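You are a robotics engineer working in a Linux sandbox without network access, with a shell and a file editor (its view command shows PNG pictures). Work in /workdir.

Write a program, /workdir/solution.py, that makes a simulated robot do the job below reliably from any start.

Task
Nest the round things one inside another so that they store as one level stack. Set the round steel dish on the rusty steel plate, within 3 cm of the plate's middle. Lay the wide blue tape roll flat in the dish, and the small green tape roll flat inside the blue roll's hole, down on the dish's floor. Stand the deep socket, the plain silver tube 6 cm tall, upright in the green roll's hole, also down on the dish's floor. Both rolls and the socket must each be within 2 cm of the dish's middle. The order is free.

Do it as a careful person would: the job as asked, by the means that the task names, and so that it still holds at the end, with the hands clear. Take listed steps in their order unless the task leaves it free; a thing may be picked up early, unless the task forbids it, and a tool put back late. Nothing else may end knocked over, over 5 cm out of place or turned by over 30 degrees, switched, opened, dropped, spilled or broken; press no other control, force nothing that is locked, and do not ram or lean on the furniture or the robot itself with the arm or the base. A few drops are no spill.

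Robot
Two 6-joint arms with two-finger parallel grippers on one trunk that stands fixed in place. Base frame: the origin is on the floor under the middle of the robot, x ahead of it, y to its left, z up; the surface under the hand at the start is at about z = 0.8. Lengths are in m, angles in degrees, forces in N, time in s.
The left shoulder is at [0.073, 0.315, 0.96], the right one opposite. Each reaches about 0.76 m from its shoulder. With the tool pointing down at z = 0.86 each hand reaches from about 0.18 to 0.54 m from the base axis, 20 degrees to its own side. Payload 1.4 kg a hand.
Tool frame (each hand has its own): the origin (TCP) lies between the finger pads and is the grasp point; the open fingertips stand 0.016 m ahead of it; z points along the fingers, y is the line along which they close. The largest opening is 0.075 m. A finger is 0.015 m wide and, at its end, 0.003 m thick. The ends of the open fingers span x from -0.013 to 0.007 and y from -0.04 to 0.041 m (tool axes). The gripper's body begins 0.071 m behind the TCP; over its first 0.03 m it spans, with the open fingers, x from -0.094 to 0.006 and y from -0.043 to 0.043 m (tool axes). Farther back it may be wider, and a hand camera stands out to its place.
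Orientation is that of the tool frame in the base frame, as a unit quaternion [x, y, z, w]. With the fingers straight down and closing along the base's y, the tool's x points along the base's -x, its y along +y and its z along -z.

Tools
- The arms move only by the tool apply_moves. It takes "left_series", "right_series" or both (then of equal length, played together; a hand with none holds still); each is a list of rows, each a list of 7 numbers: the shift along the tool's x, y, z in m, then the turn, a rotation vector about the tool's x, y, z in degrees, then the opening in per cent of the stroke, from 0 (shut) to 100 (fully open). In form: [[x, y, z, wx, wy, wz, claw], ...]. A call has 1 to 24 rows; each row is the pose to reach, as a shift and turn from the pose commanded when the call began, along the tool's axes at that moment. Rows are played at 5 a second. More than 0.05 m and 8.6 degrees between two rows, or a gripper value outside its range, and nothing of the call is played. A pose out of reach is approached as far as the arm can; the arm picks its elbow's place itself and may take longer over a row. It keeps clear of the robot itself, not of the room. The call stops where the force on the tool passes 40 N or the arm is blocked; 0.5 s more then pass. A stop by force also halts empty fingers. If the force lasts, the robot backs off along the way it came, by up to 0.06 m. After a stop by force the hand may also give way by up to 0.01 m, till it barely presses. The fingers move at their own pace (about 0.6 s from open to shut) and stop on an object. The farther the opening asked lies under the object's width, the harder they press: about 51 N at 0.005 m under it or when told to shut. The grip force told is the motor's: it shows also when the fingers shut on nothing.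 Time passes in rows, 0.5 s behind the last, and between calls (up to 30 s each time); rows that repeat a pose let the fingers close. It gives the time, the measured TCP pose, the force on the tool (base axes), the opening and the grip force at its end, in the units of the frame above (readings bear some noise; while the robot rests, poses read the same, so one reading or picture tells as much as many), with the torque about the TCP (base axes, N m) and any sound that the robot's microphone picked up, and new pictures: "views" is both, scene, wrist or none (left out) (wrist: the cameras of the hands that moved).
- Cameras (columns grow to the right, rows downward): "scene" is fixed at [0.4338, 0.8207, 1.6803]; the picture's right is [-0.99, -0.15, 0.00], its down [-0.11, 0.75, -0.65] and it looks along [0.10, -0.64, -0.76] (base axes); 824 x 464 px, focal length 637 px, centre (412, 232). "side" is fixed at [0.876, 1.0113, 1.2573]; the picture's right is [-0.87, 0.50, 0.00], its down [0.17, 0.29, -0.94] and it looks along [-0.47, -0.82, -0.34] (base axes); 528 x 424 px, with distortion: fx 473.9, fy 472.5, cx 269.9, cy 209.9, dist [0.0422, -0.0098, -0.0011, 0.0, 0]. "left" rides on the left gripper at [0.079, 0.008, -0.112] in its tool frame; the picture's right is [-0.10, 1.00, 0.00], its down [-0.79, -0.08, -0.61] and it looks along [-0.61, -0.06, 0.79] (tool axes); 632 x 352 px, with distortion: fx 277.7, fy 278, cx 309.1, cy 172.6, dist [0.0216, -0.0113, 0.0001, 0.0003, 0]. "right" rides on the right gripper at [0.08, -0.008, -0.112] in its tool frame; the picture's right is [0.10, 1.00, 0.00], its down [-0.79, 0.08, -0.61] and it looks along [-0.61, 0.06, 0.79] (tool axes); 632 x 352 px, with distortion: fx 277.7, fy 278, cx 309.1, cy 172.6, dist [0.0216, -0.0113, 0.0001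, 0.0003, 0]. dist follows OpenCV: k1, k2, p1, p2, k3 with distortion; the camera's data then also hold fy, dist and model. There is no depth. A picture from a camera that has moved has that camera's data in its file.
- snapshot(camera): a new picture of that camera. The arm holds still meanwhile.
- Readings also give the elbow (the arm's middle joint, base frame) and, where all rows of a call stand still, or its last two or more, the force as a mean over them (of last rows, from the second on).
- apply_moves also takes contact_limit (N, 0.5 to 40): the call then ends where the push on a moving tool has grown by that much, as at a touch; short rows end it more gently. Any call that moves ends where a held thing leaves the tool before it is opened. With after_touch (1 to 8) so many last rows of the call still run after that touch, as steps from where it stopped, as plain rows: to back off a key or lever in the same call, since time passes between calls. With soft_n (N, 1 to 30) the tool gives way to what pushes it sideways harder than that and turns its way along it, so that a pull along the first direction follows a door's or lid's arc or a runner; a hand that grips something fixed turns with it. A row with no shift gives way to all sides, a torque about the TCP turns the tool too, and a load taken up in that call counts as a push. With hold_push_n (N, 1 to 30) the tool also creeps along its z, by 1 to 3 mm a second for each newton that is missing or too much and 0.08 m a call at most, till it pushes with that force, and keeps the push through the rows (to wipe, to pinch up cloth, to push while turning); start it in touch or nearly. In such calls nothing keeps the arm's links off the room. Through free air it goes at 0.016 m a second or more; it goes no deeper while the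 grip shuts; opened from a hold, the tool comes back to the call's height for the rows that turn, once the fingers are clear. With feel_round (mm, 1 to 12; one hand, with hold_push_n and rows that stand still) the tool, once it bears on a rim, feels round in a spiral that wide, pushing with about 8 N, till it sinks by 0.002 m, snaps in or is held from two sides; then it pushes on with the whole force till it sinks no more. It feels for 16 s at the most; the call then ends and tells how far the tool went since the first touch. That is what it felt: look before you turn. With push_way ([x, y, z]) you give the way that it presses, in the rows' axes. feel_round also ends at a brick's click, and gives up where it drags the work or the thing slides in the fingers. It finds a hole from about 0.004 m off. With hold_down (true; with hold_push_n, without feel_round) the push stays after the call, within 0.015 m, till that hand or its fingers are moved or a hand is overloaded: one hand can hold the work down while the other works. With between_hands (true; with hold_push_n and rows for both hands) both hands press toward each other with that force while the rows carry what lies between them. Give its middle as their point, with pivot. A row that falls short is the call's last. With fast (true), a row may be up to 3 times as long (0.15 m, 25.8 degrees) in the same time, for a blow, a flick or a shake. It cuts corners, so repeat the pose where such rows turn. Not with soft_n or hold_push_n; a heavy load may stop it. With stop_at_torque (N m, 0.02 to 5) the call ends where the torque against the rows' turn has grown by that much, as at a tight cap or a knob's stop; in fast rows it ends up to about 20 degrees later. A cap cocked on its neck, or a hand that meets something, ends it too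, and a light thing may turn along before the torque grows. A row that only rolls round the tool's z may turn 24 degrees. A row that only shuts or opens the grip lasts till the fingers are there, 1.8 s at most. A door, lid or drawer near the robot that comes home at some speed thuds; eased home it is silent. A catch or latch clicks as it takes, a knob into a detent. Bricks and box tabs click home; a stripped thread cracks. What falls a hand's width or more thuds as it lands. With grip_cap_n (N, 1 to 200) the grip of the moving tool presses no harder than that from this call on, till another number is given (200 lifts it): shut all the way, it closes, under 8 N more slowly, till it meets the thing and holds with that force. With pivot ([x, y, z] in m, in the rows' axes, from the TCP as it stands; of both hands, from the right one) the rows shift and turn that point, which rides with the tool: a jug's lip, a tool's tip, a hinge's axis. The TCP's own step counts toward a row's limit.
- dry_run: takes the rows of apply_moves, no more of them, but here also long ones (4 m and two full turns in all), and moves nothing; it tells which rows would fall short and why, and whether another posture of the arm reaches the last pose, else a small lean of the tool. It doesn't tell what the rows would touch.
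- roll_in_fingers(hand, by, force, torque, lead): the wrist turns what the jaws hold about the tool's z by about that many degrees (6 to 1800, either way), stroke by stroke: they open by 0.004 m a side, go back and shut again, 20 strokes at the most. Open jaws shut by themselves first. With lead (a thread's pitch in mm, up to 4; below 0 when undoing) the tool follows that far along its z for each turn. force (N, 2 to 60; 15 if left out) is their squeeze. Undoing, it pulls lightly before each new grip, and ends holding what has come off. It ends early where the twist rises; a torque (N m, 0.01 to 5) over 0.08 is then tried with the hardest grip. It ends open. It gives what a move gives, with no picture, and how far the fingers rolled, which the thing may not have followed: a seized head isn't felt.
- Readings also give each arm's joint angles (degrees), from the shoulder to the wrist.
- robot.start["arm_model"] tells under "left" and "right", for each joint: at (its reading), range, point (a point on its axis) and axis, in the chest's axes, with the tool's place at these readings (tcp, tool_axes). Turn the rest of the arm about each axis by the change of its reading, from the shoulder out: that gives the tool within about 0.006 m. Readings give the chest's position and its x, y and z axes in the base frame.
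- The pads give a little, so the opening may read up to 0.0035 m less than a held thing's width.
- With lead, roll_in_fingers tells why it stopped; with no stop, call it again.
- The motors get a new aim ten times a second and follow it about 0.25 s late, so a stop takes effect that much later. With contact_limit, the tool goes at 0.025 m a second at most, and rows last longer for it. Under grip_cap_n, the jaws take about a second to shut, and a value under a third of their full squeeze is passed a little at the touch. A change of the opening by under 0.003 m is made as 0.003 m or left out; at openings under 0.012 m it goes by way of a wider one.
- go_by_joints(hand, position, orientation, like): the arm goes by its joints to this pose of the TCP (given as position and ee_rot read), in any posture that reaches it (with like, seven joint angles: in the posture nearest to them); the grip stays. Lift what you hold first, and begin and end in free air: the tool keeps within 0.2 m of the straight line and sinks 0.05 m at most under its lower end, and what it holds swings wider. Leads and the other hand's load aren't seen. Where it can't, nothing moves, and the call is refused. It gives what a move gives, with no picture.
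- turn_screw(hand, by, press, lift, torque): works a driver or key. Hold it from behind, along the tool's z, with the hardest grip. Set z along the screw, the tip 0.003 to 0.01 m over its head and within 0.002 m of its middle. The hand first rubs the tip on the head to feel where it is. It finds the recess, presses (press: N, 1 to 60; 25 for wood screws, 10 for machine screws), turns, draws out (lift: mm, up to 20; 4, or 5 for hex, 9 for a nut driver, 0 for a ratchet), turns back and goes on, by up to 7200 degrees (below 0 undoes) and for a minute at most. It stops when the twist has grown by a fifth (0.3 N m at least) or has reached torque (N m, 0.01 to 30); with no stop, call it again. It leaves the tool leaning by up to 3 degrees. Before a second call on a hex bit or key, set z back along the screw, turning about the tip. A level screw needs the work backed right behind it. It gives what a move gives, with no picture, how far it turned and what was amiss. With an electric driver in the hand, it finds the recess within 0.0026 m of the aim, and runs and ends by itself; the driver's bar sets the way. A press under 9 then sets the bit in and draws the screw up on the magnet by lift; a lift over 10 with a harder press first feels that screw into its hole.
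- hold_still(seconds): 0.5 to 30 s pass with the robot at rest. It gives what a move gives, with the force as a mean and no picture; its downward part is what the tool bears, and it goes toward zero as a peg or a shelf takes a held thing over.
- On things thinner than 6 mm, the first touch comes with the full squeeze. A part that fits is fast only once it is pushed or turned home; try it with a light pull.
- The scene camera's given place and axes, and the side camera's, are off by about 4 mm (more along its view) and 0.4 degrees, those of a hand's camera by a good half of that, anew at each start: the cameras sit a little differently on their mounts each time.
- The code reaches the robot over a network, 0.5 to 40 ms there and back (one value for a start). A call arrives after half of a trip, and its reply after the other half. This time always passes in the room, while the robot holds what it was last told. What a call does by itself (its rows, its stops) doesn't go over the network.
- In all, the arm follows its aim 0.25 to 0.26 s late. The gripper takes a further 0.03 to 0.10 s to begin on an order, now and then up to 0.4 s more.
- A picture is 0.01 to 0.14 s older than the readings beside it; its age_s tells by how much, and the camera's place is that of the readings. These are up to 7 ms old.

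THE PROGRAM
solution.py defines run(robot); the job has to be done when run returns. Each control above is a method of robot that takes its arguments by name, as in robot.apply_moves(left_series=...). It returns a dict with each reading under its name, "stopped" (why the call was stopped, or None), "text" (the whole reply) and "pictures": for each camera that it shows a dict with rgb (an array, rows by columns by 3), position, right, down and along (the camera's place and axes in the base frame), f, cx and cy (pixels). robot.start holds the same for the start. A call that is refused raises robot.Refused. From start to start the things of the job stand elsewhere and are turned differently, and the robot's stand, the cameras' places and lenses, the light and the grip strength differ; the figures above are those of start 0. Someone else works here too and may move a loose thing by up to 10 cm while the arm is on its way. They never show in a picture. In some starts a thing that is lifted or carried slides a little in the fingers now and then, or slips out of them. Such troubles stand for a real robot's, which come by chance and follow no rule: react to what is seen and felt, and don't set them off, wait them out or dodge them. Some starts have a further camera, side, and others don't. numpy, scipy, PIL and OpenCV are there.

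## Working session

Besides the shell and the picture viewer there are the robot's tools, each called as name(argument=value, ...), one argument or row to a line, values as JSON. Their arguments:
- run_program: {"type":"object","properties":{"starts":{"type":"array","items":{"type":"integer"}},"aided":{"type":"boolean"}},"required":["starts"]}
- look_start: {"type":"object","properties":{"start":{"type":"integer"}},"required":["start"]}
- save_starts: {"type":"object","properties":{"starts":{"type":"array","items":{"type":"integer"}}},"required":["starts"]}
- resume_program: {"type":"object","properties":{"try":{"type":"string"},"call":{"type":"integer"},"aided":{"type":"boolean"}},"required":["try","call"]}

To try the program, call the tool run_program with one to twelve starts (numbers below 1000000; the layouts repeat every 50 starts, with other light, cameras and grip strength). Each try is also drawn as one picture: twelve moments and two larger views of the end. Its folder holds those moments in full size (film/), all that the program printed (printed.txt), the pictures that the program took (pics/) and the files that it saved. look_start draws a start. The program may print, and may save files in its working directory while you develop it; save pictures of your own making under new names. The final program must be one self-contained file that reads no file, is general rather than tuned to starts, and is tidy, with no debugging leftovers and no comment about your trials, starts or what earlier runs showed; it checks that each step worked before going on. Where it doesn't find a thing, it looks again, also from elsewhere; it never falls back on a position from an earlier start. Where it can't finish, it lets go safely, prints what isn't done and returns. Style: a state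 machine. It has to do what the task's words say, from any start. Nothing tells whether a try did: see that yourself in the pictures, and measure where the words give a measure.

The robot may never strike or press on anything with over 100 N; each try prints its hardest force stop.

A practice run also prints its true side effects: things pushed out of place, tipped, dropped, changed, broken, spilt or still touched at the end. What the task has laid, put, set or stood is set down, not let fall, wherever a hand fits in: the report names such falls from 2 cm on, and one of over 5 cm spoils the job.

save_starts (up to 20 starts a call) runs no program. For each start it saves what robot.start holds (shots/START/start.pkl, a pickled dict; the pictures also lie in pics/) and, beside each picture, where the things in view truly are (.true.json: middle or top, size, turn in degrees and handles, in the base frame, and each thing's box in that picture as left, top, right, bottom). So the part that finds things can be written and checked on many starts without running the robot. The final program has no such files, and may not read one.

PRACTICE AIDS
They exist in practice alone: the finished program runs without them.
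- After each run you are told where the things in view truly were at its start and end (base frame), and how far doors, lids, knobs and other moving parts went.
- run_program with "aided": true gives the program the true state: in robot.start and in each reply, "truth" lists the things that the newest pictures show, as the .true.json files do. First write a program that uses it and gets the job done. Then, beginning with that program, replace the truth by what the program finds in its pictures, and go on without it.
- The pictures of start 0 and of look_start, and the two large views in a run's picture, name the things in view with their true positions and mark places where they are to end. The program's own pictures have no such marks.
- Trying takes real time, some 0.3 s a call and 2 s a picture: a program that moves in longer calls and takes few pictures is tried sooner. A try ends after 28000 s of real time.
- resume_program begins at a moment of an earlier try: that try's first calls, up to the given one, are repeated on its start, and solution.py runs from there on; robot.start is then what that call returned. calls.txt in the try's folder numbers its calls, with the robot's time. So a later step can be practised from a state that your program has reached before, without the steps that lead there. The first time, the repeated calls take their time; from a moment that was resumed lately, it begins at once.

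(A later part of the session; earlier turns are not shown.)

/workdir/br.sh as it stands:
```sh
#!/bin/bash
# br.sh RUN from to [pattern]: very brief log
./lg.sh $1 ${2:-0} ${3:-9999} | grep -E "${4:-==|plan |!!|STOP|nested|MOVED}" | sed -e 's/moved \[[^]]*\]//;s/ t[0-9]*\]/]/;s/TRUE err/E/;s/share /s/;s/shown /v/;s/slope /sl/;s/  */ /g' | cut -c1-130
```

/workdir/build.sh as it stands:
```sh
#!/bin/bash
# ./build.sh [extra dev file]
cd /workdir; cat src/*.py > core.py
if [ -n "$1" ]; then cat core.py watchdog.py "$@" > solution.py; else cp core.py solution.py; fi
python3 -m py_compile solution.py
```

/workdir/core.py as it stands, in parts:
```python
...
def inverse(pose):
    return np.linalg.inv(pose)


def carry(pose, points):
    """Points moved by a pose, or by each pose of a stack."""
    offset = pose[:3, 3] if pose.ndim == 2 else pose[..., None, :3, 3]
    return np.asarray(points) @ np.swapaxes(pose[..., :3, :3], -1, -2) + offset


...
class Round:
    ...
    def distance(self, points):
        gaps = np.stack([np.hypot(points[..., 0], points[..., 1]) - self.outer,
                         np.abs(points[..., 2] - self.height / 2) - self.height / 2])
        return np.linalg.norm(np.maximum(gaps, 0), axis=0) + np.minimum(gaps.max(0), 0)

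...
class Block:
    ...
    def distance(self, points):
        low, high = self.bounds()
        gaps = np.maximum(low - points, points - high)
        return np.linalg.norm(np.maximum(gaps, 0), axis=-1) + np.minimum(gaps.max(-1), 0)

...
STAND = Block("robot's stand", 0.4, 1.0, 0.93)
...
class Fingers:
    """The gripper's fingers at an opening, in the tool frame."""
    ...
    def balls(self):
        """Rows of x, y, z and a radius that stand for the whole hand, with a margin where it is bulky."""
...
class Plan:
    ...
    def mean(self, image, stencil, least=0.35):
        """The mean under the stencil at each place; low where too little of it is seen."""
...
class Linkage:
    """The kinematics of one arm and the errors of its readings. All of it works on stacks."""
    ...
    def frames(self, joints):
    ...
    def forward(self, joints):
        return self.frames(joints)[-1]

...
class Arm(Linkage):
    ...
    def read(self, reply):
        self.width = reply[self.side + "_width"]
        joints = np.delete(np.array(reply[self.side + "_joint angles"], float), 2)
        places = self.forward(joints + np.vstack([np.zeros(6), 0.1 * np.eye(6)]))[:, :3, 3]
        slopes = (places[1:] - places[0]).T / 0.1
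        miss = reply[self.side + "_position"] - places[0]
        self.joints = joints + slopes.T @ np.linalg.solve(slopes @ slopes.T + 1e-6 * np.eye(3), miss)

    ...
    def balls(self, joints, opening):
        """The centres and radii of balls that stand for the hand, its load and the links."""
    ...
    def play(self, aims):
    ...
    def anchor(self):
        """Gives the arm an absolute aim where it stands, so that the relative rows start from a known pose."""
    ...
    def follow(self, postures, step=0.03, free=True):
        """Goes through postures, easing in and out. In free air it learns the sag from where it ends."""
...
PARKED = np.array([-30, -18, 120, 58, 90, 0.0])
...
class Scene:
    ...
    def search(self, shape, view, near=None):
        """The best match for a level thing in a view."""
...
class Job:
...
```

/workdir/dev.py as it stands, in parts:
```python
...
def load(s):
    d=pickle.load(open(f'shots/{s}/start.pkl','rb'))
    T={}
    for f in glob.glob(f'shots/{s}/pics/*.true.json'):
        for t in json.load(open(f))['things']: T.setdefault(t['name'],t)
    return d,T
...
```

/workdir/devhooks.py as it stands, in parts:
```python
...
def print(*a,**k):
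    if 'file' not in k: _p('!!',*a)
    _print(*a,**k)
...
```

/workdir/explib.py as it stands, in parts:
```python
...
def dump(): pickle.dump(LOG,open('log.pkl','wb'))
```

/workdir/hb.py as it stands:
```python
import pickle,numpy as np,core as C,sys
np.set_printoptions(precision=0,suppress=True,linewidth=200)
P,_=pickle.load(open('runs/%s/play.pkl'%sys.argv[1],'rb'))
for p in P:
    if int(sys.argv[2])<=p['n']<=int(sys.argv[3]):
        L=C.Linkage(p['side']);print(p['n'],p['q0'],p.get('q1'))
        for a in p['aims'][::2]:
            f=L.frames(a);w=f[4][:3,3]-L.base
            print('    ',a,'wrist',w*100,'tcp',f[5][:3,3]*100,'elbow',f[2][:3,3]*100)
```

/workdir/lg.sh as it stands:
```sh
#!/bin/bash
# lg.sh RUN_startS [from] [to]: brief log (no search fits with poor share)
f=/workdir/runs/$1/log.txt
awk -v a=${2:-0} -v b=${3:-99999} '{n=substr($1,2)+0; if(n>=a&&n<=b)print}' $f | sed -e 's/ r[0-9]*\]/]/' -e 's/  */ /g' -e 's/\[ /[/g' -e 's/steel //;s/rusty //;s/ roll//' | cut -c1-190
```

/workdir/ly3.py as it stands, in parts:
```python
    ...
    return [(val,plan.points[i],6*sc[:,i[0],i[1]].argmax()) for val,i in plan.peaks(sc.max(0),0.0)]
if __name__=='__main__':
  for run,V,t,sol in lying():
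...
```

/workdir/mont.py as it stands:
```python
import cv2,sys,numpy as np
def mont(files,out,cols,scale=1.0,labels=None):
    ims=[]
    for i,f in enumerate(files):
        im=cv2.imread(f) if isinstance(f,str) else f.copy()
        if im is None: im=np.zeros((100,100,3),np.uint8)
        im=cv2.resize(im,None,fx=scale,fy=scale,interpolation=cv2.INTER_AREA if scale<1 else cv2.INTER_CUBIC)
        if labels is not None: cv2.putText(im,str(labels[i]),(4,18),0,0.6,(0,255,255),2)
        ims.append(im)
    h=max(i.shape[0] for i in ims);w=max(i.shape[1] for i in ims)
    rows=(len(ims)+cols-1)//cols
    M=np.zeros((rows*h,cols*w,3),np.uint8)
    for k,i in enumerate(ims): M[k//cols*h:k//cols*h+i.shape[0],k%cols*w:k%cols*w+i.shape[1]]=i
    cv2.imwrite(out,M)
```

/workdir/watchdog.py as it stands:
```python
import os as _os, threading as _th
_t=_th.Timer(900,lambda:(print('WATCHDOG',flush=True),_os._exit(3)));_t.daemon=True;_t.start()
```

```bash
cd /workdir && ./br.sh 017_start72 150 260 '==|plan |!!|STOP|nested|MOVED|socket|grip|settled' | head -70; ls runs/017_start72 runs/017_start72/pics | head -30
```

```text
[150] settled [320. 49.8 858.5] err [0.2 0.2 0.2 -0.1 0. 0.1]
[154] grip 0.023 width 0.0235
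[155] settled [320.2 49.5 898.6] err [0.8 0.2 -0.6 -0.2 0.1 0. ]
[155] == CHECK blue
[157] nested ['dish', 'green', 'blue roll']
[157] == CHOOSE blue
[157] == PLAN socket
[162] fit socket [162] at [617.8 60.9 963.6] sl0.1 s0.98 v0.75 E [-0.2 -4.1 -0.4] 0
[162] fit socket [162] at [595. -7.2 964.1] sl0.1 s0.56 v0.70 E [-23. -72.3 0.1] 0
[162] plan left cost 5.5 tilt 62 spot [526.5 250. ] q [24.2 26. 80. 5.7 90.2 -1.6]
[162] == GRASP socket
[165] settled [603.3 67.8 1062.1] err [-1.1 0.6 -0.4 0.1 -0.1 0.1]
[166] settled [612.3 63.5 1029.1] err [-0.5 -1. -1.5 -0.2 -0. -0.2]
[167] grip 0.0 width 0.0223
[168] STOP stopped in row 7 (left hand): the held thing left the tool; the commanded pose is now the measured one
[168] !! grasp: the left arm stopped: stopped in row 7 (left hand): the held thing left the tool; the commanded pose is now the me
[168] == RECOVER socket
[169] grip 0.0 width 0.0
[170] grip 0.044 width 0.044
[171] == CHECK socket
[174] nested ['dish', 'green', 'blue roll']
[174] == CHOOSE socket
[174] == PLAN socket
[177] fit socket [177] at [603.7 61. 964. ] sl0.1 s0.33 v0.75 E [-27.3 -0. 2. ] 54
[177] fit socket [177] at [589.2 20. 963.9] sl0.0 s0.54 v0.75 E [-41.9 -41.1 1.9] 54
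[177] fit socket [177] at [628. 55.1 963.8] sl0.0 s0.47 v0.75 E [-3. -5.9 1.8] 54
[181] fit socket [181] at [597.2 59.5 963.7] sl0.0 s0.37 v0.75 E [-33.8 -1.5 1.7] 54
[181] fit socket [181] at [442.6 78.2 800.1] sl0.2 s0.24 v0.94 E [-188.3 17.2 -161.9] 54
[181] fit socket [181] at [609.1 10.5 964.2] sl0.0 s0.55 v0.75 E [-21.9 -50.5 2.2] 54
[181] fit socket [181] at [743.9 -62.3 963.9] sl0.0 s0.57 v0.75 E [112.9 -123.3 1.9] 54
[185] fit socket [184] at [876.2 -482.1 800. ] sl0.0 s0.64 v0.65 E [245.2 -543.1 -162. ] 54
[185] fit socket [184] at [241.8 267.6 800.1] sl0.1 s0.42 v0.95 E [-389.2 206.5 -161.9] 54
[185] fit socket [184] at [540.7 -90.8 964. ] sl0.1 s0.64 v0.75 E [-90.2 -151.8 2. ] 54
[185] fit socket [184] at [715.4 -103.6 964. ] sl0.0 s0.78 v0.75 E [84.4 -164.6 2. ] 54
[185] fit socket [184] at [248.2 128. 812. ] sl0.1 s0.43 v0.95 E [-382.8 67. -150. ] 54
[185] fit socket [184] at [421.7 63.1 812. ] sl0.0 s0.55 v0.82 E [-209.3 2.1 -150. ] 54
[185] fit socket [184] at [425.2 74.5 827.6] sl0.1 s0.41 v0.90 E [-205.9 13.4 -134.4] 54
[188] fit socket [188] at [712.4 -108.2 963.8] sl0.0 s0.38 v0.75 E [81.4 -169.2 1.8] 54
[188] fit socket [188] at [729.1 -113.7 964.3] sl0.0 s0.58 v0.75 E [98.1 -174.7 2.3] 54
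[188] fit socket [188] at [579.9 3.5 964.1] sl0.0 s0.43 v0.63 E [-51.1 -57.5 2.1] 54
[190] fit socket [190] at [710. -101. 964.2] sl0.0 s0.48 v0.75 E [79. -162. 2.2] 54
[190] fit socket [190] at [612.3 -162.8 964.2] sl0.2 s0.64 v0.75 E [-18.7 -223.7 2.2] 54
[190] fit socket [190] at [672.7 53. 964. ] sl0.0 s0.64 v0.25 E [41.7 -8. 2. ] 54
[190] fit socket [185] at [435.2 -30.8 800. ] sl0.0 s0.45 v0.74 E [-195.8 -91.8 -162. ] 54
[190] fit socket [185] at [194.2 219.3 800. ] sl0.0 s0.52 v0.95 E [-436.8 158.3 -162. ] 54
[190] fit socket [185] at [578.2 65.2 964. ] sl0.0 s0.95 v0.61 E [-52.8 4.2 2. ] 54
[190] fit socket [185] at [646.9 60.3 963.8] sl0.0 s0.76 v0.60 E [15.8 -0.7 1.8] 54
[190] fit socket [185] at [408.8 -11.6 812. ] sl0.0 s0.45 v0.77 E [-222.2 -72.6 -150. ] 54
[190] fit socket [185] at [279.4 143.5 811.9] sl0.0 s0.48 v0.95 E [-351.7 82.5 -150.1] 54
[190] fit socket [185] at [359.1 23.7 827.6] sl0.1 s0.47 v0.83 E [-271.9 -37.3 -134.4] 54
[190] fit socket [185] at [434.3 41.3 827.4] sl0.0 s0.26 v0.81 E [-196.7 -19.7 -134.6] 54
[192] fit socket [192] at [576.6 69.6 964. ] sl0.0 s0.19 v0.75 E [-54.4 8.6 2. ] 54
[192] fit socket [192] at [628.9 58.5 964. ] sl0.1 s0.57 v0.75 E [-2.1 -2.5 2. ] 54
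[192] fit socket [192] at [589. -2. 964.4] sl0.2 s0.54 v0.75 E [-42.1 -63.1 2.4] 54
[196] fit socket [196] at [581.7 67.2 964. ] sl0.0 s0.34 v0.75 E [-49.3 6.1 2. ] 54
[196] fit socket [196] at [438. 76.8 800.1] sl0.1 s0.24 v0.94 E [-193.1 15.9 -161.9] 54
[196] fit socket [196] at [416. 59.9 799.9] sl0.0 s0.42 v0.74 E [-215. -1.1 -162.1] 54
[196] fit socket [196] at [541.5 -46. 963.8] sl0.1 s0.69 v0.75 E [-89.5 -107. 1.8] 54
[196] fit socket [196] at [544.1 84.9 964.1] sl0.0 s0.41 v0.75 E [-86.9 23.9 2.1] 54
[196] fit socket [196] at [439.3 80.5 812.1] sl0.1 s0.24 v0.94 E [-191.8 19.5 -149.9] 54
[196] fit socket [196] at [414.8 67.9 811.9] sl0.0 s0.38 v0.78 E [-216.2 6.9 -150.1] 54
[199] fit socket [199] at [340.1 158.4 800.2] sl0.0 s0.15 v0.94 E [-290.9 97.4 -161.8] 54
[203] fit socket [203] at [415. 15.7 800. ] sl0.1 s0.41 v0.74 E [-215.9 -45.3 -162. ] 54
[203] fit socket [203] at [385.6 -21.3 800.2] sl0.1 s0.40 v0.73 E [-245.4 -82.3 -161.8] 54
[203] fit socket [203] at [375.5 -5.1 811.7] sl0.1 s0.39 v0.77 E [-255.5 -66.2 -150.3] 54
[203] fit socket [203] at [399.9 31.8 812.3] sl0.1 s0.39 v0.70 E [-231.2 -29.1 -149.7] 54
[203] fit socket [203] at [359.5 17.9 827.6] sl0.1 s0.30 v0.85 E [-271.4 -43. -134.4] 54
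[203] fit socket [203] at [331.8 62.5 828.7] sl0.0 s0.42 v0.81 E [-299.2 1.5 -133.3] 54
[207] fit socket [207] at [342.2 41.9 800. ] sl0.0 s0.37 v0.53 E [-288.8 -19.1 -162. ] 54
[207] fit socket [207] at [409.5 -10.8 800.1] sl0.0 s0.36 v0.48 E [-221.5 -71.8 -161.9] 54
runs/017_start72:
calls.txt
film
film.png
log.txt
pics
printed.txt
solution.py

runs/017_start72/pics:
000_left.json
000_left.png
000_right.json
000_right.png
000_scene.json
000_scene.png
000_side.json
000_side.png
007_scene.json
007_scene.png
008_side.json
008_side.png
009_right.json
009_right.png
013_right.json
013_right.png
016_right.json
016_right.png
018_right.json
018_right.png
```

```bash
cd /workdir && ls runs/017_start72/pics | grep -E '^1(6|7|8)' | grep png | tr '\n' ' '; python3 - <<'EOF'
import cv2,glob,numpy as np,sys
sys.path.insert(0,'/workdir')
from mont import mont
fs=[f for f in sorted(glob.glob('/workdir/runs/017_start72/pics/1[6-8]*.png'))]
ims=[cv2.imread(f) for f in fs];lab=[f.split('/')[-1] for f in fs]
k=[i for i,l in enumerate(lab) if 'left' in l][:6]
mont([cv2.resize(ims[i],None,fx=1.25,fy=1.25,interpolation=cv2.INTER_CUBIC) for i in k],'/workdir/v/a.png',2,1,[lab[i] for i in k])
EOF
```

```text
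162_right.png 164_right.png 169_right.png 172_right.png 174_right.png 180_right.png 186_right.png Traceback (most recent call last):
  File "<stdin>", line 7, in <module>
  File "/workdir/mont.py", line 10, in mont
    h=max(i.shape[0] for i in ims);w=max(i.shape[1] for i in ims)
ValueError: max() iterable argument is empty
```

View /workdir/v/a.png

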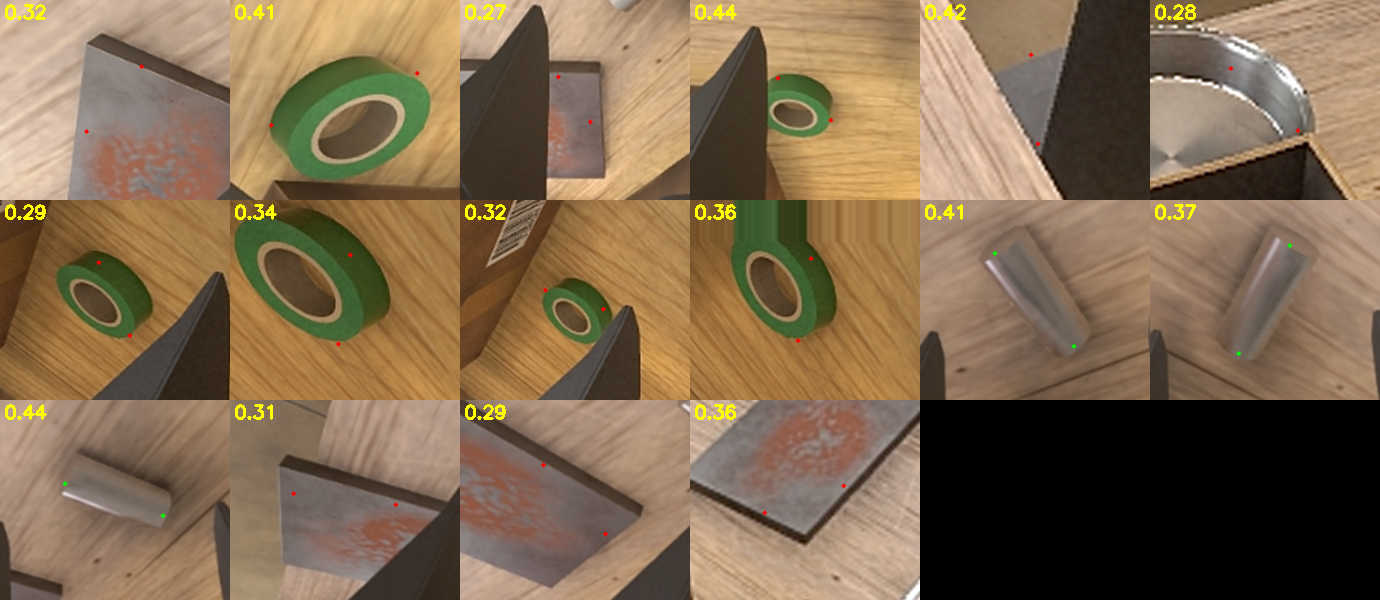

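```bash
cd /workdir && ls runs/017_start72/pics | grep png | tr '\n' ' ' | cut -c1-2500; ls runs/017_start72/film; sed -n 160,182p runs/017_start72/calls.txt | tr '\n' ';'
```

```text
000_left.png 000_right.png 000_scene.png 000_side.png 007_scene.png 008_side.png 009_right.png 013_right.png 016_right.png 018_right.png 021_right.png 023_right.png 026_right.png 028_right.png 031_right.png 037_left.png 039_left.png 042_left.png 044_left.png 047_left.png 049_left.png 052_left.png 054_left.png 057_left.png 059_left.png 062_left.png 064_left.png 071_left.png 075_left.png 077_left.png 081_left.png 087_left.png 091_left.png 093_left.png 095_left.png 108_left.png 111_left.png 125_left.png 130_left.png 132_left.png 137_left.png 142_left.png 147_right.png 149_right.png 159_right.png 162_right.png 164_right.png 169_right.png 172_right.png 174_right.png 180_right.png 186_right.png 192_left.png 205_left.png 209_left.png 214_left.png 217_scene.png 218_side.png 221_left.png 223_left.png 226_left.png 230_left.png 234_left.png 236_left.png 238_left.png 243_right.png 245_right.png 249_left.png 253_left.png 255_left.png 260_left.png 263_left.png 268_left.png 271_scene.png 272_side.png 275_left.png 277_left.png 279_left.png 284_left.png 288_left.png 293_left.png 299_right.png 303_right.png 306_scene.png 307_side.png 310_right.png 314_right.png 318_right.png 320_right.png 323_right.png 325_right.png 327_right.png 332_right.png 336_right.png 341_right.png 347_left.png 351_left.png 354_scene.png 355_side.png 358_left.png 362_left.png 365_left.png 368_left.png 370_left.png 374_right.png 376_right.png 380_left.png 384_left.png 386_left.png 388_left.png 392_left.png 397_left.png 400_left.png 405_left.png 408_scene.png 409_side.png 412_left.png 414_left.png 416_left.png 420_left.png 423_left.png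 426_left.png 428_left.png 432_right.png 434_right.png 438_left.png 441_left.png 443_left.png 449_left.png 452_left.png 456_left.png 459_scene.png 460_side.png 463_left.png 465_left.png 467_left.png 471_left.png 474_left.png 476_left.png 479_left.png 483_right.png 485_right.png 489_left.png 492_left.png 494_left.png 499_left.png 503_left.png 507_left.png 510_scene.png 511_side.png 514_left.png 518_left.png 521_left.png 523_left.png 525_left.png 529_right.png 532_right.png 536_left.png 539_left.png 541_left.png 546_left.png 549_left.png 553_left.png 556_scene.png 557_side.png 560_left.png 564_left.png 567_left.png 569_left.png 571_left.png 575_right.png 577_right.png 582_left.png 585_left.png 587_left.png 589_left.png 593_left.png 597_left.png 601_left.png 607_right.png 611_right.png 614_scene.png 615_side.png 618_right.png 622_right.png 626_right.png 630_right.png 633_righ
00_0s.png
01_55s.png
02_112s.png
03_207s.png
04_326s.png
05_491s.png
06_703s.png
07_841s.png
08_1023s.png
09_1284s.png
10_1538s.png
11_1719s.png
160 276.0 s apply_moves;161 279.7 s apply_moves;162 279.7 s snapshot;163 284.8 s apply_moves;164 288.1 s apply_moves;165 289.8 s apply_moves;166 291.8 s apply_moves;167 293.1 s apply_moves;168 295.4 s apply_moves;169 296.5 s apply_moves;170 298.1 s apply_moves;171 298.8 s go_by_joints;172 302.2 s apply_moves;173 305.5 s apply_moves;174 305.5 s snapshot;175 309.0 s apply_moves;176 312.3 s apply_moves;177 312.4 s snapshot;178 317.1 s apply_moves;179 321.5 s apply_moves;180 325.8 s apply_moves;181 325.8 s snapshot;182 330.6 s apply_moves;
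```

```bash
cd /workdir && python3 - <<'EOF'
import cv2,glob,numpy as np,sys
from mont import mont
lab=['192_left','205_left','209_left','214_left','217_scene','218_side']
ims=[cv2.imread('runs/017_start72/pics/%s.png'%l) for l in lab]
ims=[cv2.resize(i,None,fx=790/i.shape[1],fy=790/i.shape[1],interpolation=cv2.INTER_CUBIC)[:460] for i in ims]
mont(ims,'v/a.png',2,1,lab)
EOF
```

```text
(no output)
```

View /workdir/v/a.png

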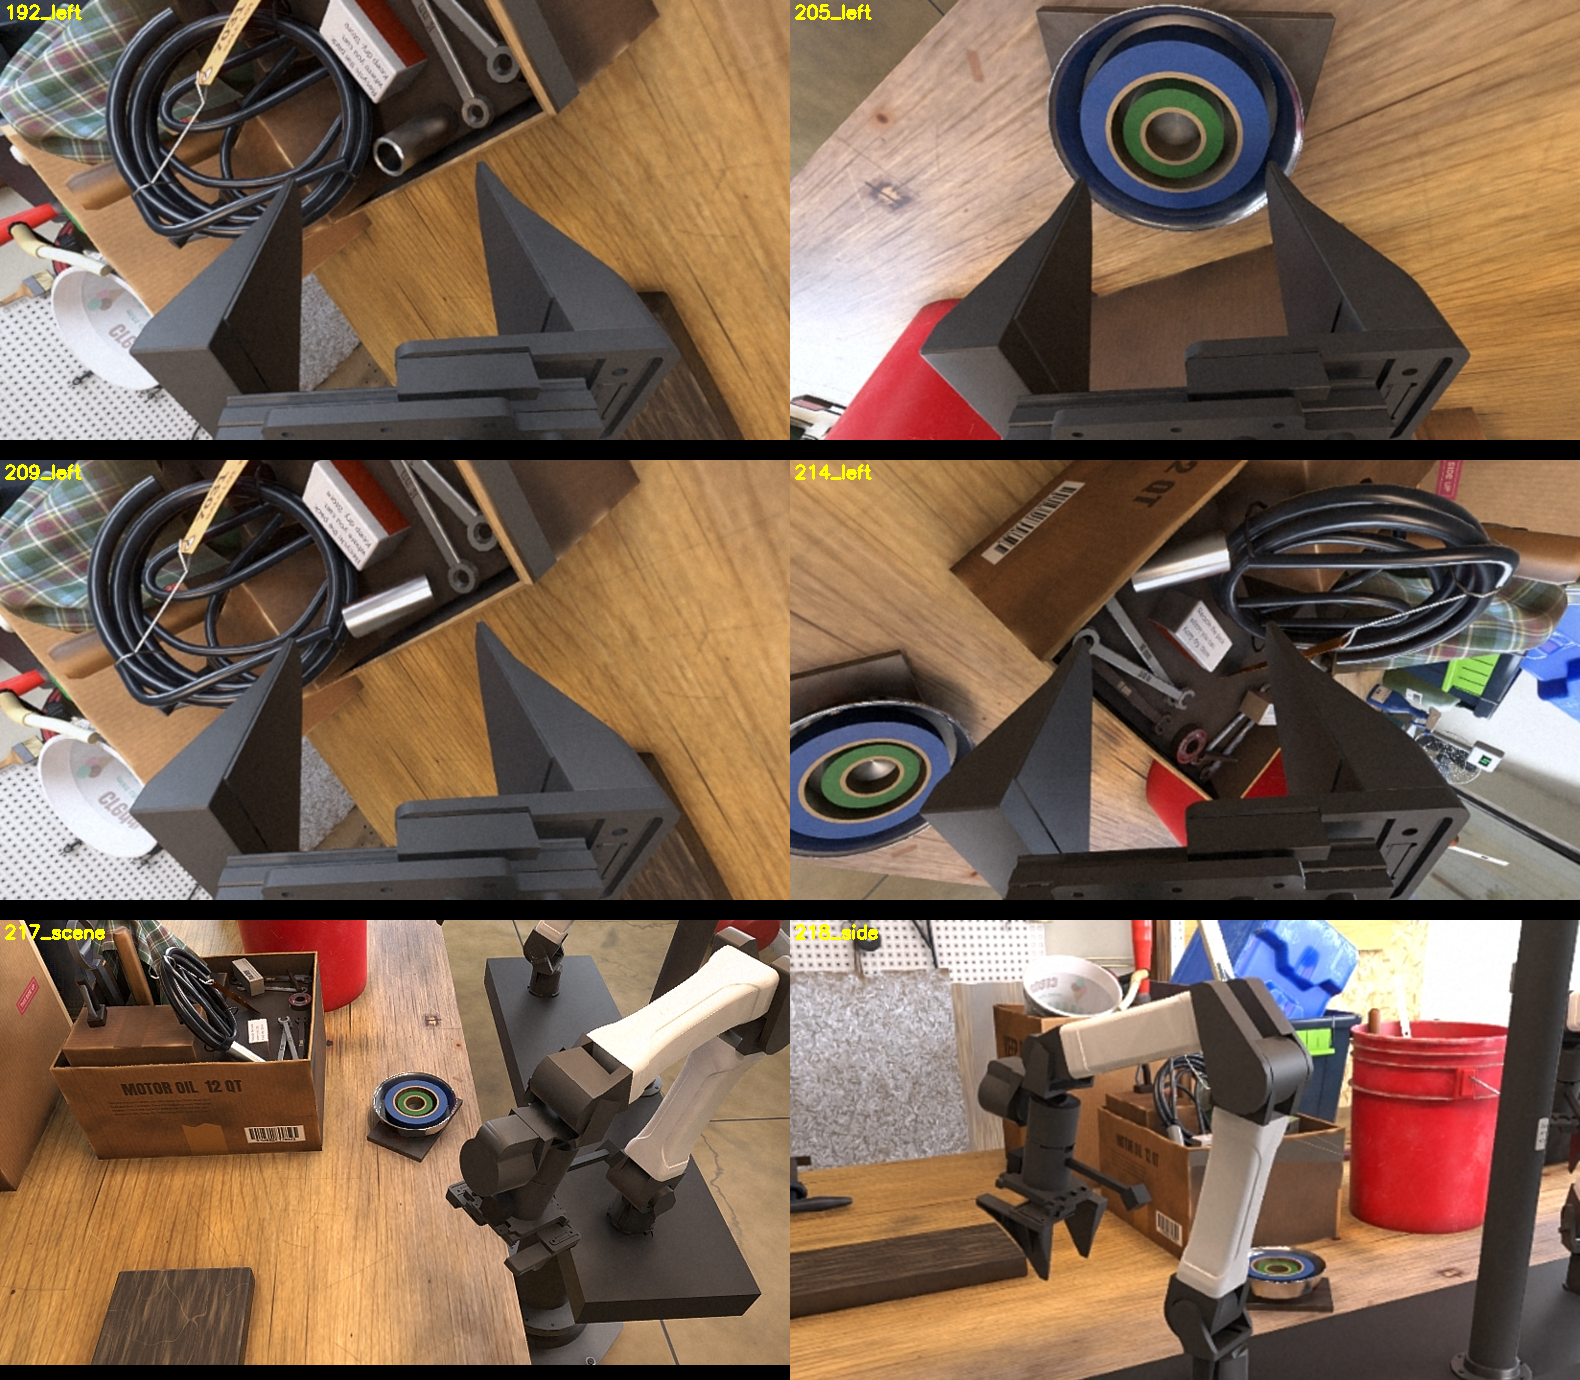

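```bash
cd /workdir && cat > st.py <<'EOF'
import glob,re,collections,sys
L=collections.Counter();S=collections.Counter();n=0
for f in sorted(glob.glob('runs/0*/log.txt')):
    if int(f[5:8])<11 or f[5:8]=='015': continue
    n+=1;cur=None;box=False;o=[]
    for l in open(f):
        m=re.search(r'== GRASP (.*)',l)
        if m: cur=m.group(1).strip()
        m=re.search(r'\] plan .*tilt (\d+)',l)
        if m: box=int(m.group(1))>=57
        m=re.search(r'grip 0.0 width',l)
        if m and cur: k=cur+(' box' if box and cur=='socket' else '');L[k]+=1;last=k;cur=None
        if 'STOP' in l and 'left the tool' in l: S[last]+=1;o.append(last)
    if o: print(f[5:-8],o,end='; ')
print('\n',n,'tries',{k:(S[k],L[k]) for k in L})
EOF
python3 st.py; python3 hb.py 017_start72 165 168 2>&1 | head -5; grep -n "" runs/017_start72/log.txt | sed -n '/\[16[2-8] /p' | cut -c1-200
```

```text
012_start25 ['steel dish']; 013_start0 ['socket']; 014_start9 ['socket']; 016_start52 ['steel dish', 'socket']; 016_start69 ['socket']; 017_start53 ['blue roll']; 017_start72 ['blue roll', 'socket box']; 017_start81 ['socket']; 
 32 tries {'steel dish': (2, 36), 'green roll': (0, 28), 'blue roll': (2, 34), 'socket box': (1, 29), 'socket': (5, 35)}
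Traceback (most recent call last):
  File "/workdir/hb.py", line 3, in <module>
    P,_=pickle.load(open('runs/%s/play.pkl'%sys.argv[1],'rb'))
                    ~~~~^^^^^^^^^^^^^^^^^^^^^^^^^^^^^^^^^^^^^
FileNotFoundError: [Errno 2] No such file or directory: 'runs/017_start72/play.pkl'
186:[162 t280 r217]     fit socket [162] at [617.8  60.9 963.6] slope 0.1 share 0.98 shown 0.75 moved [ 0.3  0.4 -0.4] TRUE err [-0.2 -4.1 -0.4] 0
187:[162 t280 r217]     fit socket [162] at [595.   -7.2 964.1] slope 0.1 share 0.56 shown 0.70 moved [ 0.5 -0.7  0.1] TRUE err [-23.  -72.3   0.1] 0
188:[162 t280 r219] plan left cost 5.5 tilt 62 spot [526.5 250. ] q [24.2 26.  80.   5.7 90.2 -1.6]
189:[162 t280 r219] == GRASP socket
190:[164 t288 r222]   travel left [ 595.5   71.7 1087.9] tilt 62 dq [-0.  -0.1  0.3 -0.1  0.1  0.1]
191:[165 t290 r223]   settled [ 603.3   67.8 1062.1] err [-1.1  0.6 -0.4  0.1 -0.1  0.1]
192:[166 t292 r224]   settled [ 612.3   63.5 1029.1] err [-0.5 -1.  -1.5 -0.2 -0.  -0.2]
193:[167 t293 r226]   grip 0.0 width 0.0223
194:[168 t295 r228] STOP stopped in row 7 (left hand): the held thing left the tool; the commanded pose is now the measured one
195:[168 t295 r228] !! grasp: the left arm stopped: stopped in row 7 (left hand): the held thing left the tool; the commanded pose is now the measured one
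196:[168 t295 r228] == RECOVER socket
```

```bash
cd /workdir && cat > sc.py <<'EOF'
import pickle,glob,numpy as np,core as C
np.set_printoptions(precision=0,suppress=True,linewidth=200)
L=C.Linkage('right');B=C.Fingers(.075).balls()
def gap(q):
    f=L.frames(q);p=C.carry(f[5],B[:,:3]);a=f[1][...,None,:3,3];b=f[2][...,None,:3,3]
    t=np.clip(((p-a)*(b-a)).sum(-1)/.264**2,-.2,1);d=np.linalg.norm(p-a-t[...,None]*(b-a),axis=-1)-B[:,3]
    return d.min(-1),d.argmin(-1)
for q in ([-26,-52,131,81,92,4],[14,-37,142,55,99,25],[20,-25,138,47,100,29],C.PARKED): print(q,gap(np.array(q,float)))
rows=[]
for f in glob.glob('runs/01[2-7]*/play.pkl'):
    P,_=pickle.load(open(f,'rb'))
    for p in P:
        if 'q1' in p and np.abs(p['aims'][-1]-p['q1']).max()<3:
            g,i=gap(p['aims']);rows.append((g.min()*1000,i[g.argmin()],p['aims'][g.argmin()],f[5:16],p['n']))
rows.sort(key=lambda r:r[0])
for r in rows[:24]: print('%.0f'%r[0],*r[1:])
EOF
python3 sc.py
```

```text
[-26, -52, 131, 81, 92, 4] (np.float64(0.02651290959393672), np.int64(0))
[14, -37, 142, 55, 99, 25] (np.float64(0.04415463086690837), np.int64(0))
[20, -25, 138, 47, 100, 29] (np.float64(0.07640765867381927), np.int64(0))
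[-30. -18. 120.  58.  90.   0.] (np.float64(0.09166251145170295), np.int64(0))
27 0 [-25. -51. 131.  81.  92.   4.] 016_start69 247
28 0 [-26. -51. 131.  80.  92.   4.] 016_start69 310
28 0 [-23. -51. 131.  80.  92.   6.] 016_start69 477
28 0 [-24. -51. 131.  80.  92.   5.] 016_start69 536
28 0 [-24. -50. 131.  80.  92.   5.] 016_start69 260
28 0 [-23. -51. 131.  80.  93.   6.] 016_start69 416
31 0 [-29. -41. 132.  70.  90.  -0.] 016_start69 21
32 0 [-29. -42. 132.  71.  90.   1.] 015_start59 7
32 0 [-28. -42. 132.  71.  90.   1.] 016_start69 7
33 0 [-30. -42. 131.  71.  90.  -0.] 014_start9/ 7
33 0 [-29. -42. 132.  71.  90.  -0.] 012_start25 7
33 0 [-28. -42. 132.  70.  90.  -0.] 015_start60 7
33 0 [-29. -42. 131.  70.  90.  -1.] 016_start62 7
33 0 [-30. -42. 131.  71.  90.   1.] 016_start70 8
34 0 [-28. -41. 131.  70.  91.   2.] 016_start69 463
35 0 [-28. -40. 131.  70.  91.   2.] 016_start69 508
35 0 [-28. -40. 131.  70.  91.   2.] 016_start69 291
35 0 [-27. -40. 131.  71.  91.   1.] 017_start69 134
35 0 [-29. -41. 131.  70.  90.   1.] 016_start62 126
35 0 [-28. -41. 131.  71.  91.   2.] 016_start69 471
35 0 [-29. -40. 131.  70.  91.   1.] 016_start69 447
35 0 [-28. -40. 131.  70.  91.   2.] 016_start69 397
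36 0 [-29. -40. 131.  70.  91.   1.] 016_start69 343
36 0 [-30. -40. 131.  70.  90.   0.] 015_start59 17
```

```bash
cd /workdir && cat > x_probe.py <<'EOF'

def run(robot):
    j=Job(robot);arm=j.arms[1];arm.anchor();arm.follow([np.r_[arm.joints[0],PARKED[1:]],PARKED]);out=[]
    def probe(q):
        path=np.linspace(arm.aim,q,25)[1:];m=inverse(arm.forward(arm.aim))@arm.forward(path)
        rows=np.c_[m[:,:3,3],Rotation.from_matrix(m[:,:3,:3]).as_rotvec(degrees=True),np.full(24,100)]
        r=robot.dry_run(right_series=rows.tolist());out.append((path,r['text']));return r
    for q in ([21,-39,145,55,101,30],[-24,-57,134,84,93,6],[20,-25,138,47,100,29]): r=probe(np.array(q,float));print(q,r['text'][:700],list(r))
    rng=np.random.default_rng(0)
    for _ in range(260):
        for _ in range(1000):
            q=np.array([rng.uniform(-40,60),rng.uniform(-55,5),rng.uniform(115,160),rng.uniform(0,85),rng.uniform(55,125),rng.uniform(-100,100)])
            p=arm.forward(q)[:3,3]
            if p[2]>.85 and np.hypot(*(p-arm.base)[:2])<.2: break
        probe(q)
    import pickle;pickle.dump(out,open('probe.pkl','wb'))
EOF
./build.sh x_probe.py
```

```text
(no output)
```

run_program(
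  starts=[60],
  aided=true,
)

```text
start 60: the program ran to its end; ended at 14 s after 265 calls; force stops 0; side effects: none; picture: runs/018_start60/film.png
truly, at the start (base frame, m): steel parts dish middle [0.399, 0.377, 0.821], turned -23.0 degrees; steel plate middle [0.314, 0.025, 0.806], turned -173.0 degrees; masking tape middle [0.285, -0.183, 0.812], turned 102.0 degrees; insulating tape middle [0.699, 0.309, 0.809], turned -104.0 degrees; deep socket middle [0.618, 0.115, 0.994], turned -90.0 degrees; drift punch middle [0.575, -0.128, 0.976], turned -70.0 degrees; ball bearing race middle [0.56, -0.068, 0.97], turned -90.0 degrees; rusty 11 mm combination wrench middle [0.618, -0.145, 0.968], turned -2.0 degrees; red pail middle [0.574, -0.4, 0.98], turned -90.0 degrees; 9 mm combination wrench middle [0.613, -0.115, 0.968], turned -10.0 degrees; spark plug box middle [0.657, -0.129, 0.986], turned -60.0 degrees; rusty 11 mm combination wrench middle [0.553, 0.052, 0.968], turned -88.0 degrees; 10 mm combination wrench middle [0.585, 0.061, 0.968], turned -94.0 degrees; 3/8 in combination wrench middle [0.57, 0.051, 0.975], turned -76.0 degrees; steel case lid middle [0.617, -0.018, 0.961], turned to -0.0 degrees (shut 0.0, open 100.0); rivet tin middle [0.62, 0.05, 0.982], turned -82.0 degrees
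truly, at the end (base frame, m): steel parts dish middle [0.399, 0.377, 0.821], turned -23.0 degrees; steel plate middle [0.314, 0.025, 0.806], turned -173.0 degrees; masking tape middle [0.285, -0.183, 0.812], turned 102.0 degrees; insulating tape middle [0.699, 0.309, 0.809], turned -104.0 degrees; deep socket middle [0.618, 0.115, 0.994], turned -90.0 degrees; rusty 11 mm combination wrench middle [0.553, 0.052, 0.968], turned -88.0 degrees; 10 mm combination wrench middle [0.585, 0.061, 0.968], turned -94.0 degrees; 3/8 in combination wrench middle [0.57, 0.051, 0.975], turned -76.0 degrees; red pail middle [0.574, -0.4, 0.98], turned -90.0 degrees; rivet tin middle [0.62, 0.05, 0.982], turned -82.0 degrees; steel tool case middle [0.617, -0.018, 0.881], turned -90.0 degrees; steel case lid middle [0.617, -0.018, 0.961], turned to -0.0 degrees (shut 0.0, open 100.0); ball bearing race middle [0.56, -0.068, 0.97], turned -90.0 degrees; drift punch middle [0.575, -0.128, 0.976], turned -70.0 degrees; tied cable coil middle [0.7, 0.035, 1.048], turned -81.0 degrees; orange lot tag middle [0.663, -0.021, 1.015], its own corners [[0.672, 0.017, 1.067], [0.625, -0.039, 0.966], [0.654, -0.06, 0.964], [0.703, -0.001, 1.063]], 72% lying open
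truly, parts that move: steel case lid turns from 0 (shut) to 100 (open) degrees: -0 at the start, -0 to -0 on the way, -0 at the end
[21, -39, 145, 55, 101, 30] right hand would fall short: row 23, 24 (row 23: the arm would meet the robot's body; short by 0.006 m and 1.0 degrees; no clear posture reaches the last pose from here; it does with the tool turned by [-14.0, 3.0, -6.0] degrees about the base axes) ['stopped', 'text', 'right hand would fall short', 'truth', 'pictures']
[-24, -57, 134, 84, 93, 6] right hand would fall short: row 22, 23, 24 (row 22: the arm would meet the robot's body; short by 0.007 m and 0.0 degrees; no clear posture reaches the last pose from here) ['stopped', 'text', 'right hand would fall short', 'truth', 'pictures']
[20, -25, 138, 47, 100, 29] every row is in reach ['stopped', 'text', 'every row is in reach', 'truth', 'pictures']
```

```bash
cd /workdir && cat > sc2.py <<'EOF'
import pickle,re,numpy as np,core as C
np.set_printoptions(precision=0,suppress=True,linewidth=200)
from sc import gap,L,B
D=pickle.load(open('runs/018_start60/probe.pkl','rb'));ok=[];bad=[]
for path,t in D:
    m=re.search(r'\(row (\d+): ([^;]*)',t)
    if not m: ok+=list(path[3::4]);continue
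    k=int(m.group(1))-1
    if 'body' not in m.group(2): print(m.group(2));continue
    bad.append(path[k]);ok+=list(path[:max(k-2,0)][::-4])
ok=np.array(ok);bad=np.array(bad);print(len(ok),len(bad))
def feats(q):
    T=L.forward(q);p=C.carry(T,B[:,:3])-L.base;r=np.hypot(p[...,0],p[...,1])-B[:,3]
    rb=np.hypot(np.maximum(r,0),np.maximum(p[...,2]-0.0,0))
    return gap(q)[0]*1000,gap(q)[1],rb.min(-1)*1000,rb.argmin(-1),(C.STAND.distance(C.carry(T,B[:,:3])+[.04,0,0])-B[:,3]).min(-1)*1000
f=feats(bad)
for k in np.argsort(-f[0])[:30]: print(bad[k],L.forward(bad[k])[:3,3]*100,*['%.0f'%x[k] for x in f])
fo=feats(ok)
for th in (40,50,60,70,80): print(th,'bad passing',(f[0]>th).mean(),'ok failing',(fo[0]<th).mean())
EOF
sed -i 's/^for q in (\[-26/if __name__!="__main__": raise SystemExit\n&/' sc.py; python3 - <<'EOF'
s=open('/workdir/sc.py').read();open('/workdir/sc.py','w').write(s[:s.index('if __name__')])
EOF
python3 sc2.py
```

```text
1303 133
[-37.   1. 136.  60.  97. -67.] [ 15. -44.  87.] 83 28 102 28 -43
[ 35.  -5. 137.  60.  87.  50.] [ 15. -18.  88.] 77 15 98 15 -24
[ 51. -27. 148.  43.  92.  55.] [ 15. -14.  88.] 61 15 101 15 -21
[ 26. -23. 148.  49.  67.  25.] [ 14. -17.  89.] 53 15 74 0 -24
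[  4.  -2. 140.  63.  88.  25.] [ 15. -27.  87.] 51 0 69 5 -31
[-33.  -5. 141.  64. 113. -27.] [ 10. -42.  90.] 49 28 70 28 -56
[-27.  -6. 141.  65.  89. -31.] [ 13. -36.  88.] 48 21 64 18 -39
[ 11.  -5. 141.  65.  89.  29.] [ 14. -26.  88.] 46 8 61 5 -39
[ 19. -38. 144.  55. 101.  29.] [ 21. -26.  92.] 45 0 59 0 24
[-35. -39. 143.  58. 114.  36.] [ 15. -42.  93.] 45 0 58 0 -15
[ -5. -11. 143.  58. 107. -18.] [ 17. -37.  88.] 43 0 76 0 -14
[ 29. -32. 139.  66. 116.  35.] [ 19. -29.  93.] 41 0 62 0 22
[-24.  -7. 144.  63. 108. -26.] [ 11. -40.  89.] 40 28 64 28 -61
[ 20. -21. 140.  74.  70. -61.] [ 14. -25.  91.] 39 28 58 23 -25
[-38. -11. 138.  76. 114. -12.] [  7. -41.  93.] 39 0 63 22 -25
[ 37.  -1. 138.  73.  82. -36.] [ 12. -26.  89.] 39 18 54 18 -36
[ -0.  -0. 140.  49.  69.   5.] [ 20. -24.  86.] 39 0 62 0 29
[-16. -34. 140.  70.  75.  30.] [ 17. -27.  94.] 39 9 60 15 -16
[ 20. -26. 139.  75.  72.  26.] [ 12. -20.  94.] 39 15 58 15 -15
[-23. -38. 139.  72.  75.  42.] [ 18. -27.  95.] 38 15 58 15 -5
[ 45. -24. 130.  83.  78. -61.] [ 13. -23.  95.] 38 18 65 20 5
[ 10. -29. 142.  72.  75. -46.] [ 15. -27.  91.] 38 20 59 23 -26
[ -5. -35. 137.  63. 100.  19.] [ 20. -33.  94.] 37 0 72 0 20
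[ -8. -13. 139.  73.  71.  32.] [ 15. -24.  92.] 37 15 57 15 -27
[ -5. -25. 137.  62.  93.  14.] [ 20. -31.  92.] 37 0 76 0 20
[-34. -28. 140.  73. 115. -19.] [  8. -42.  94.] 37 28 58 28 -18
[-14. -32. 138.  54.  87.   9.] [ 23. -33.  93.] 37 0 64 0 43
[ -1. -42. 136.  79.  74. -54.] [ 16. -29.  95.] 37 18 59 22 9
[ -4. -43. 140.  76.  74.  78.] [ 17. -22.  96.] 36 16 57 16 10
[ 20. -26. 140.  69.  78. -59.] [ 17. -26.  91.] 36 20 61 28 -31
40 bad passing 0.09774436090225563 ok failing 0.04834996162701458
50 bad passing 0.03759398496240601 ok failing 0.1343054489639294
60 bad passing 0.022556390977443608 ok failing 0.24405218726016883
70 bad passing 0.015037593984962405 ok failing 0.3844973138910207
80 bad passing 0.007518796992481203 ok failing 0.614735226400614
```

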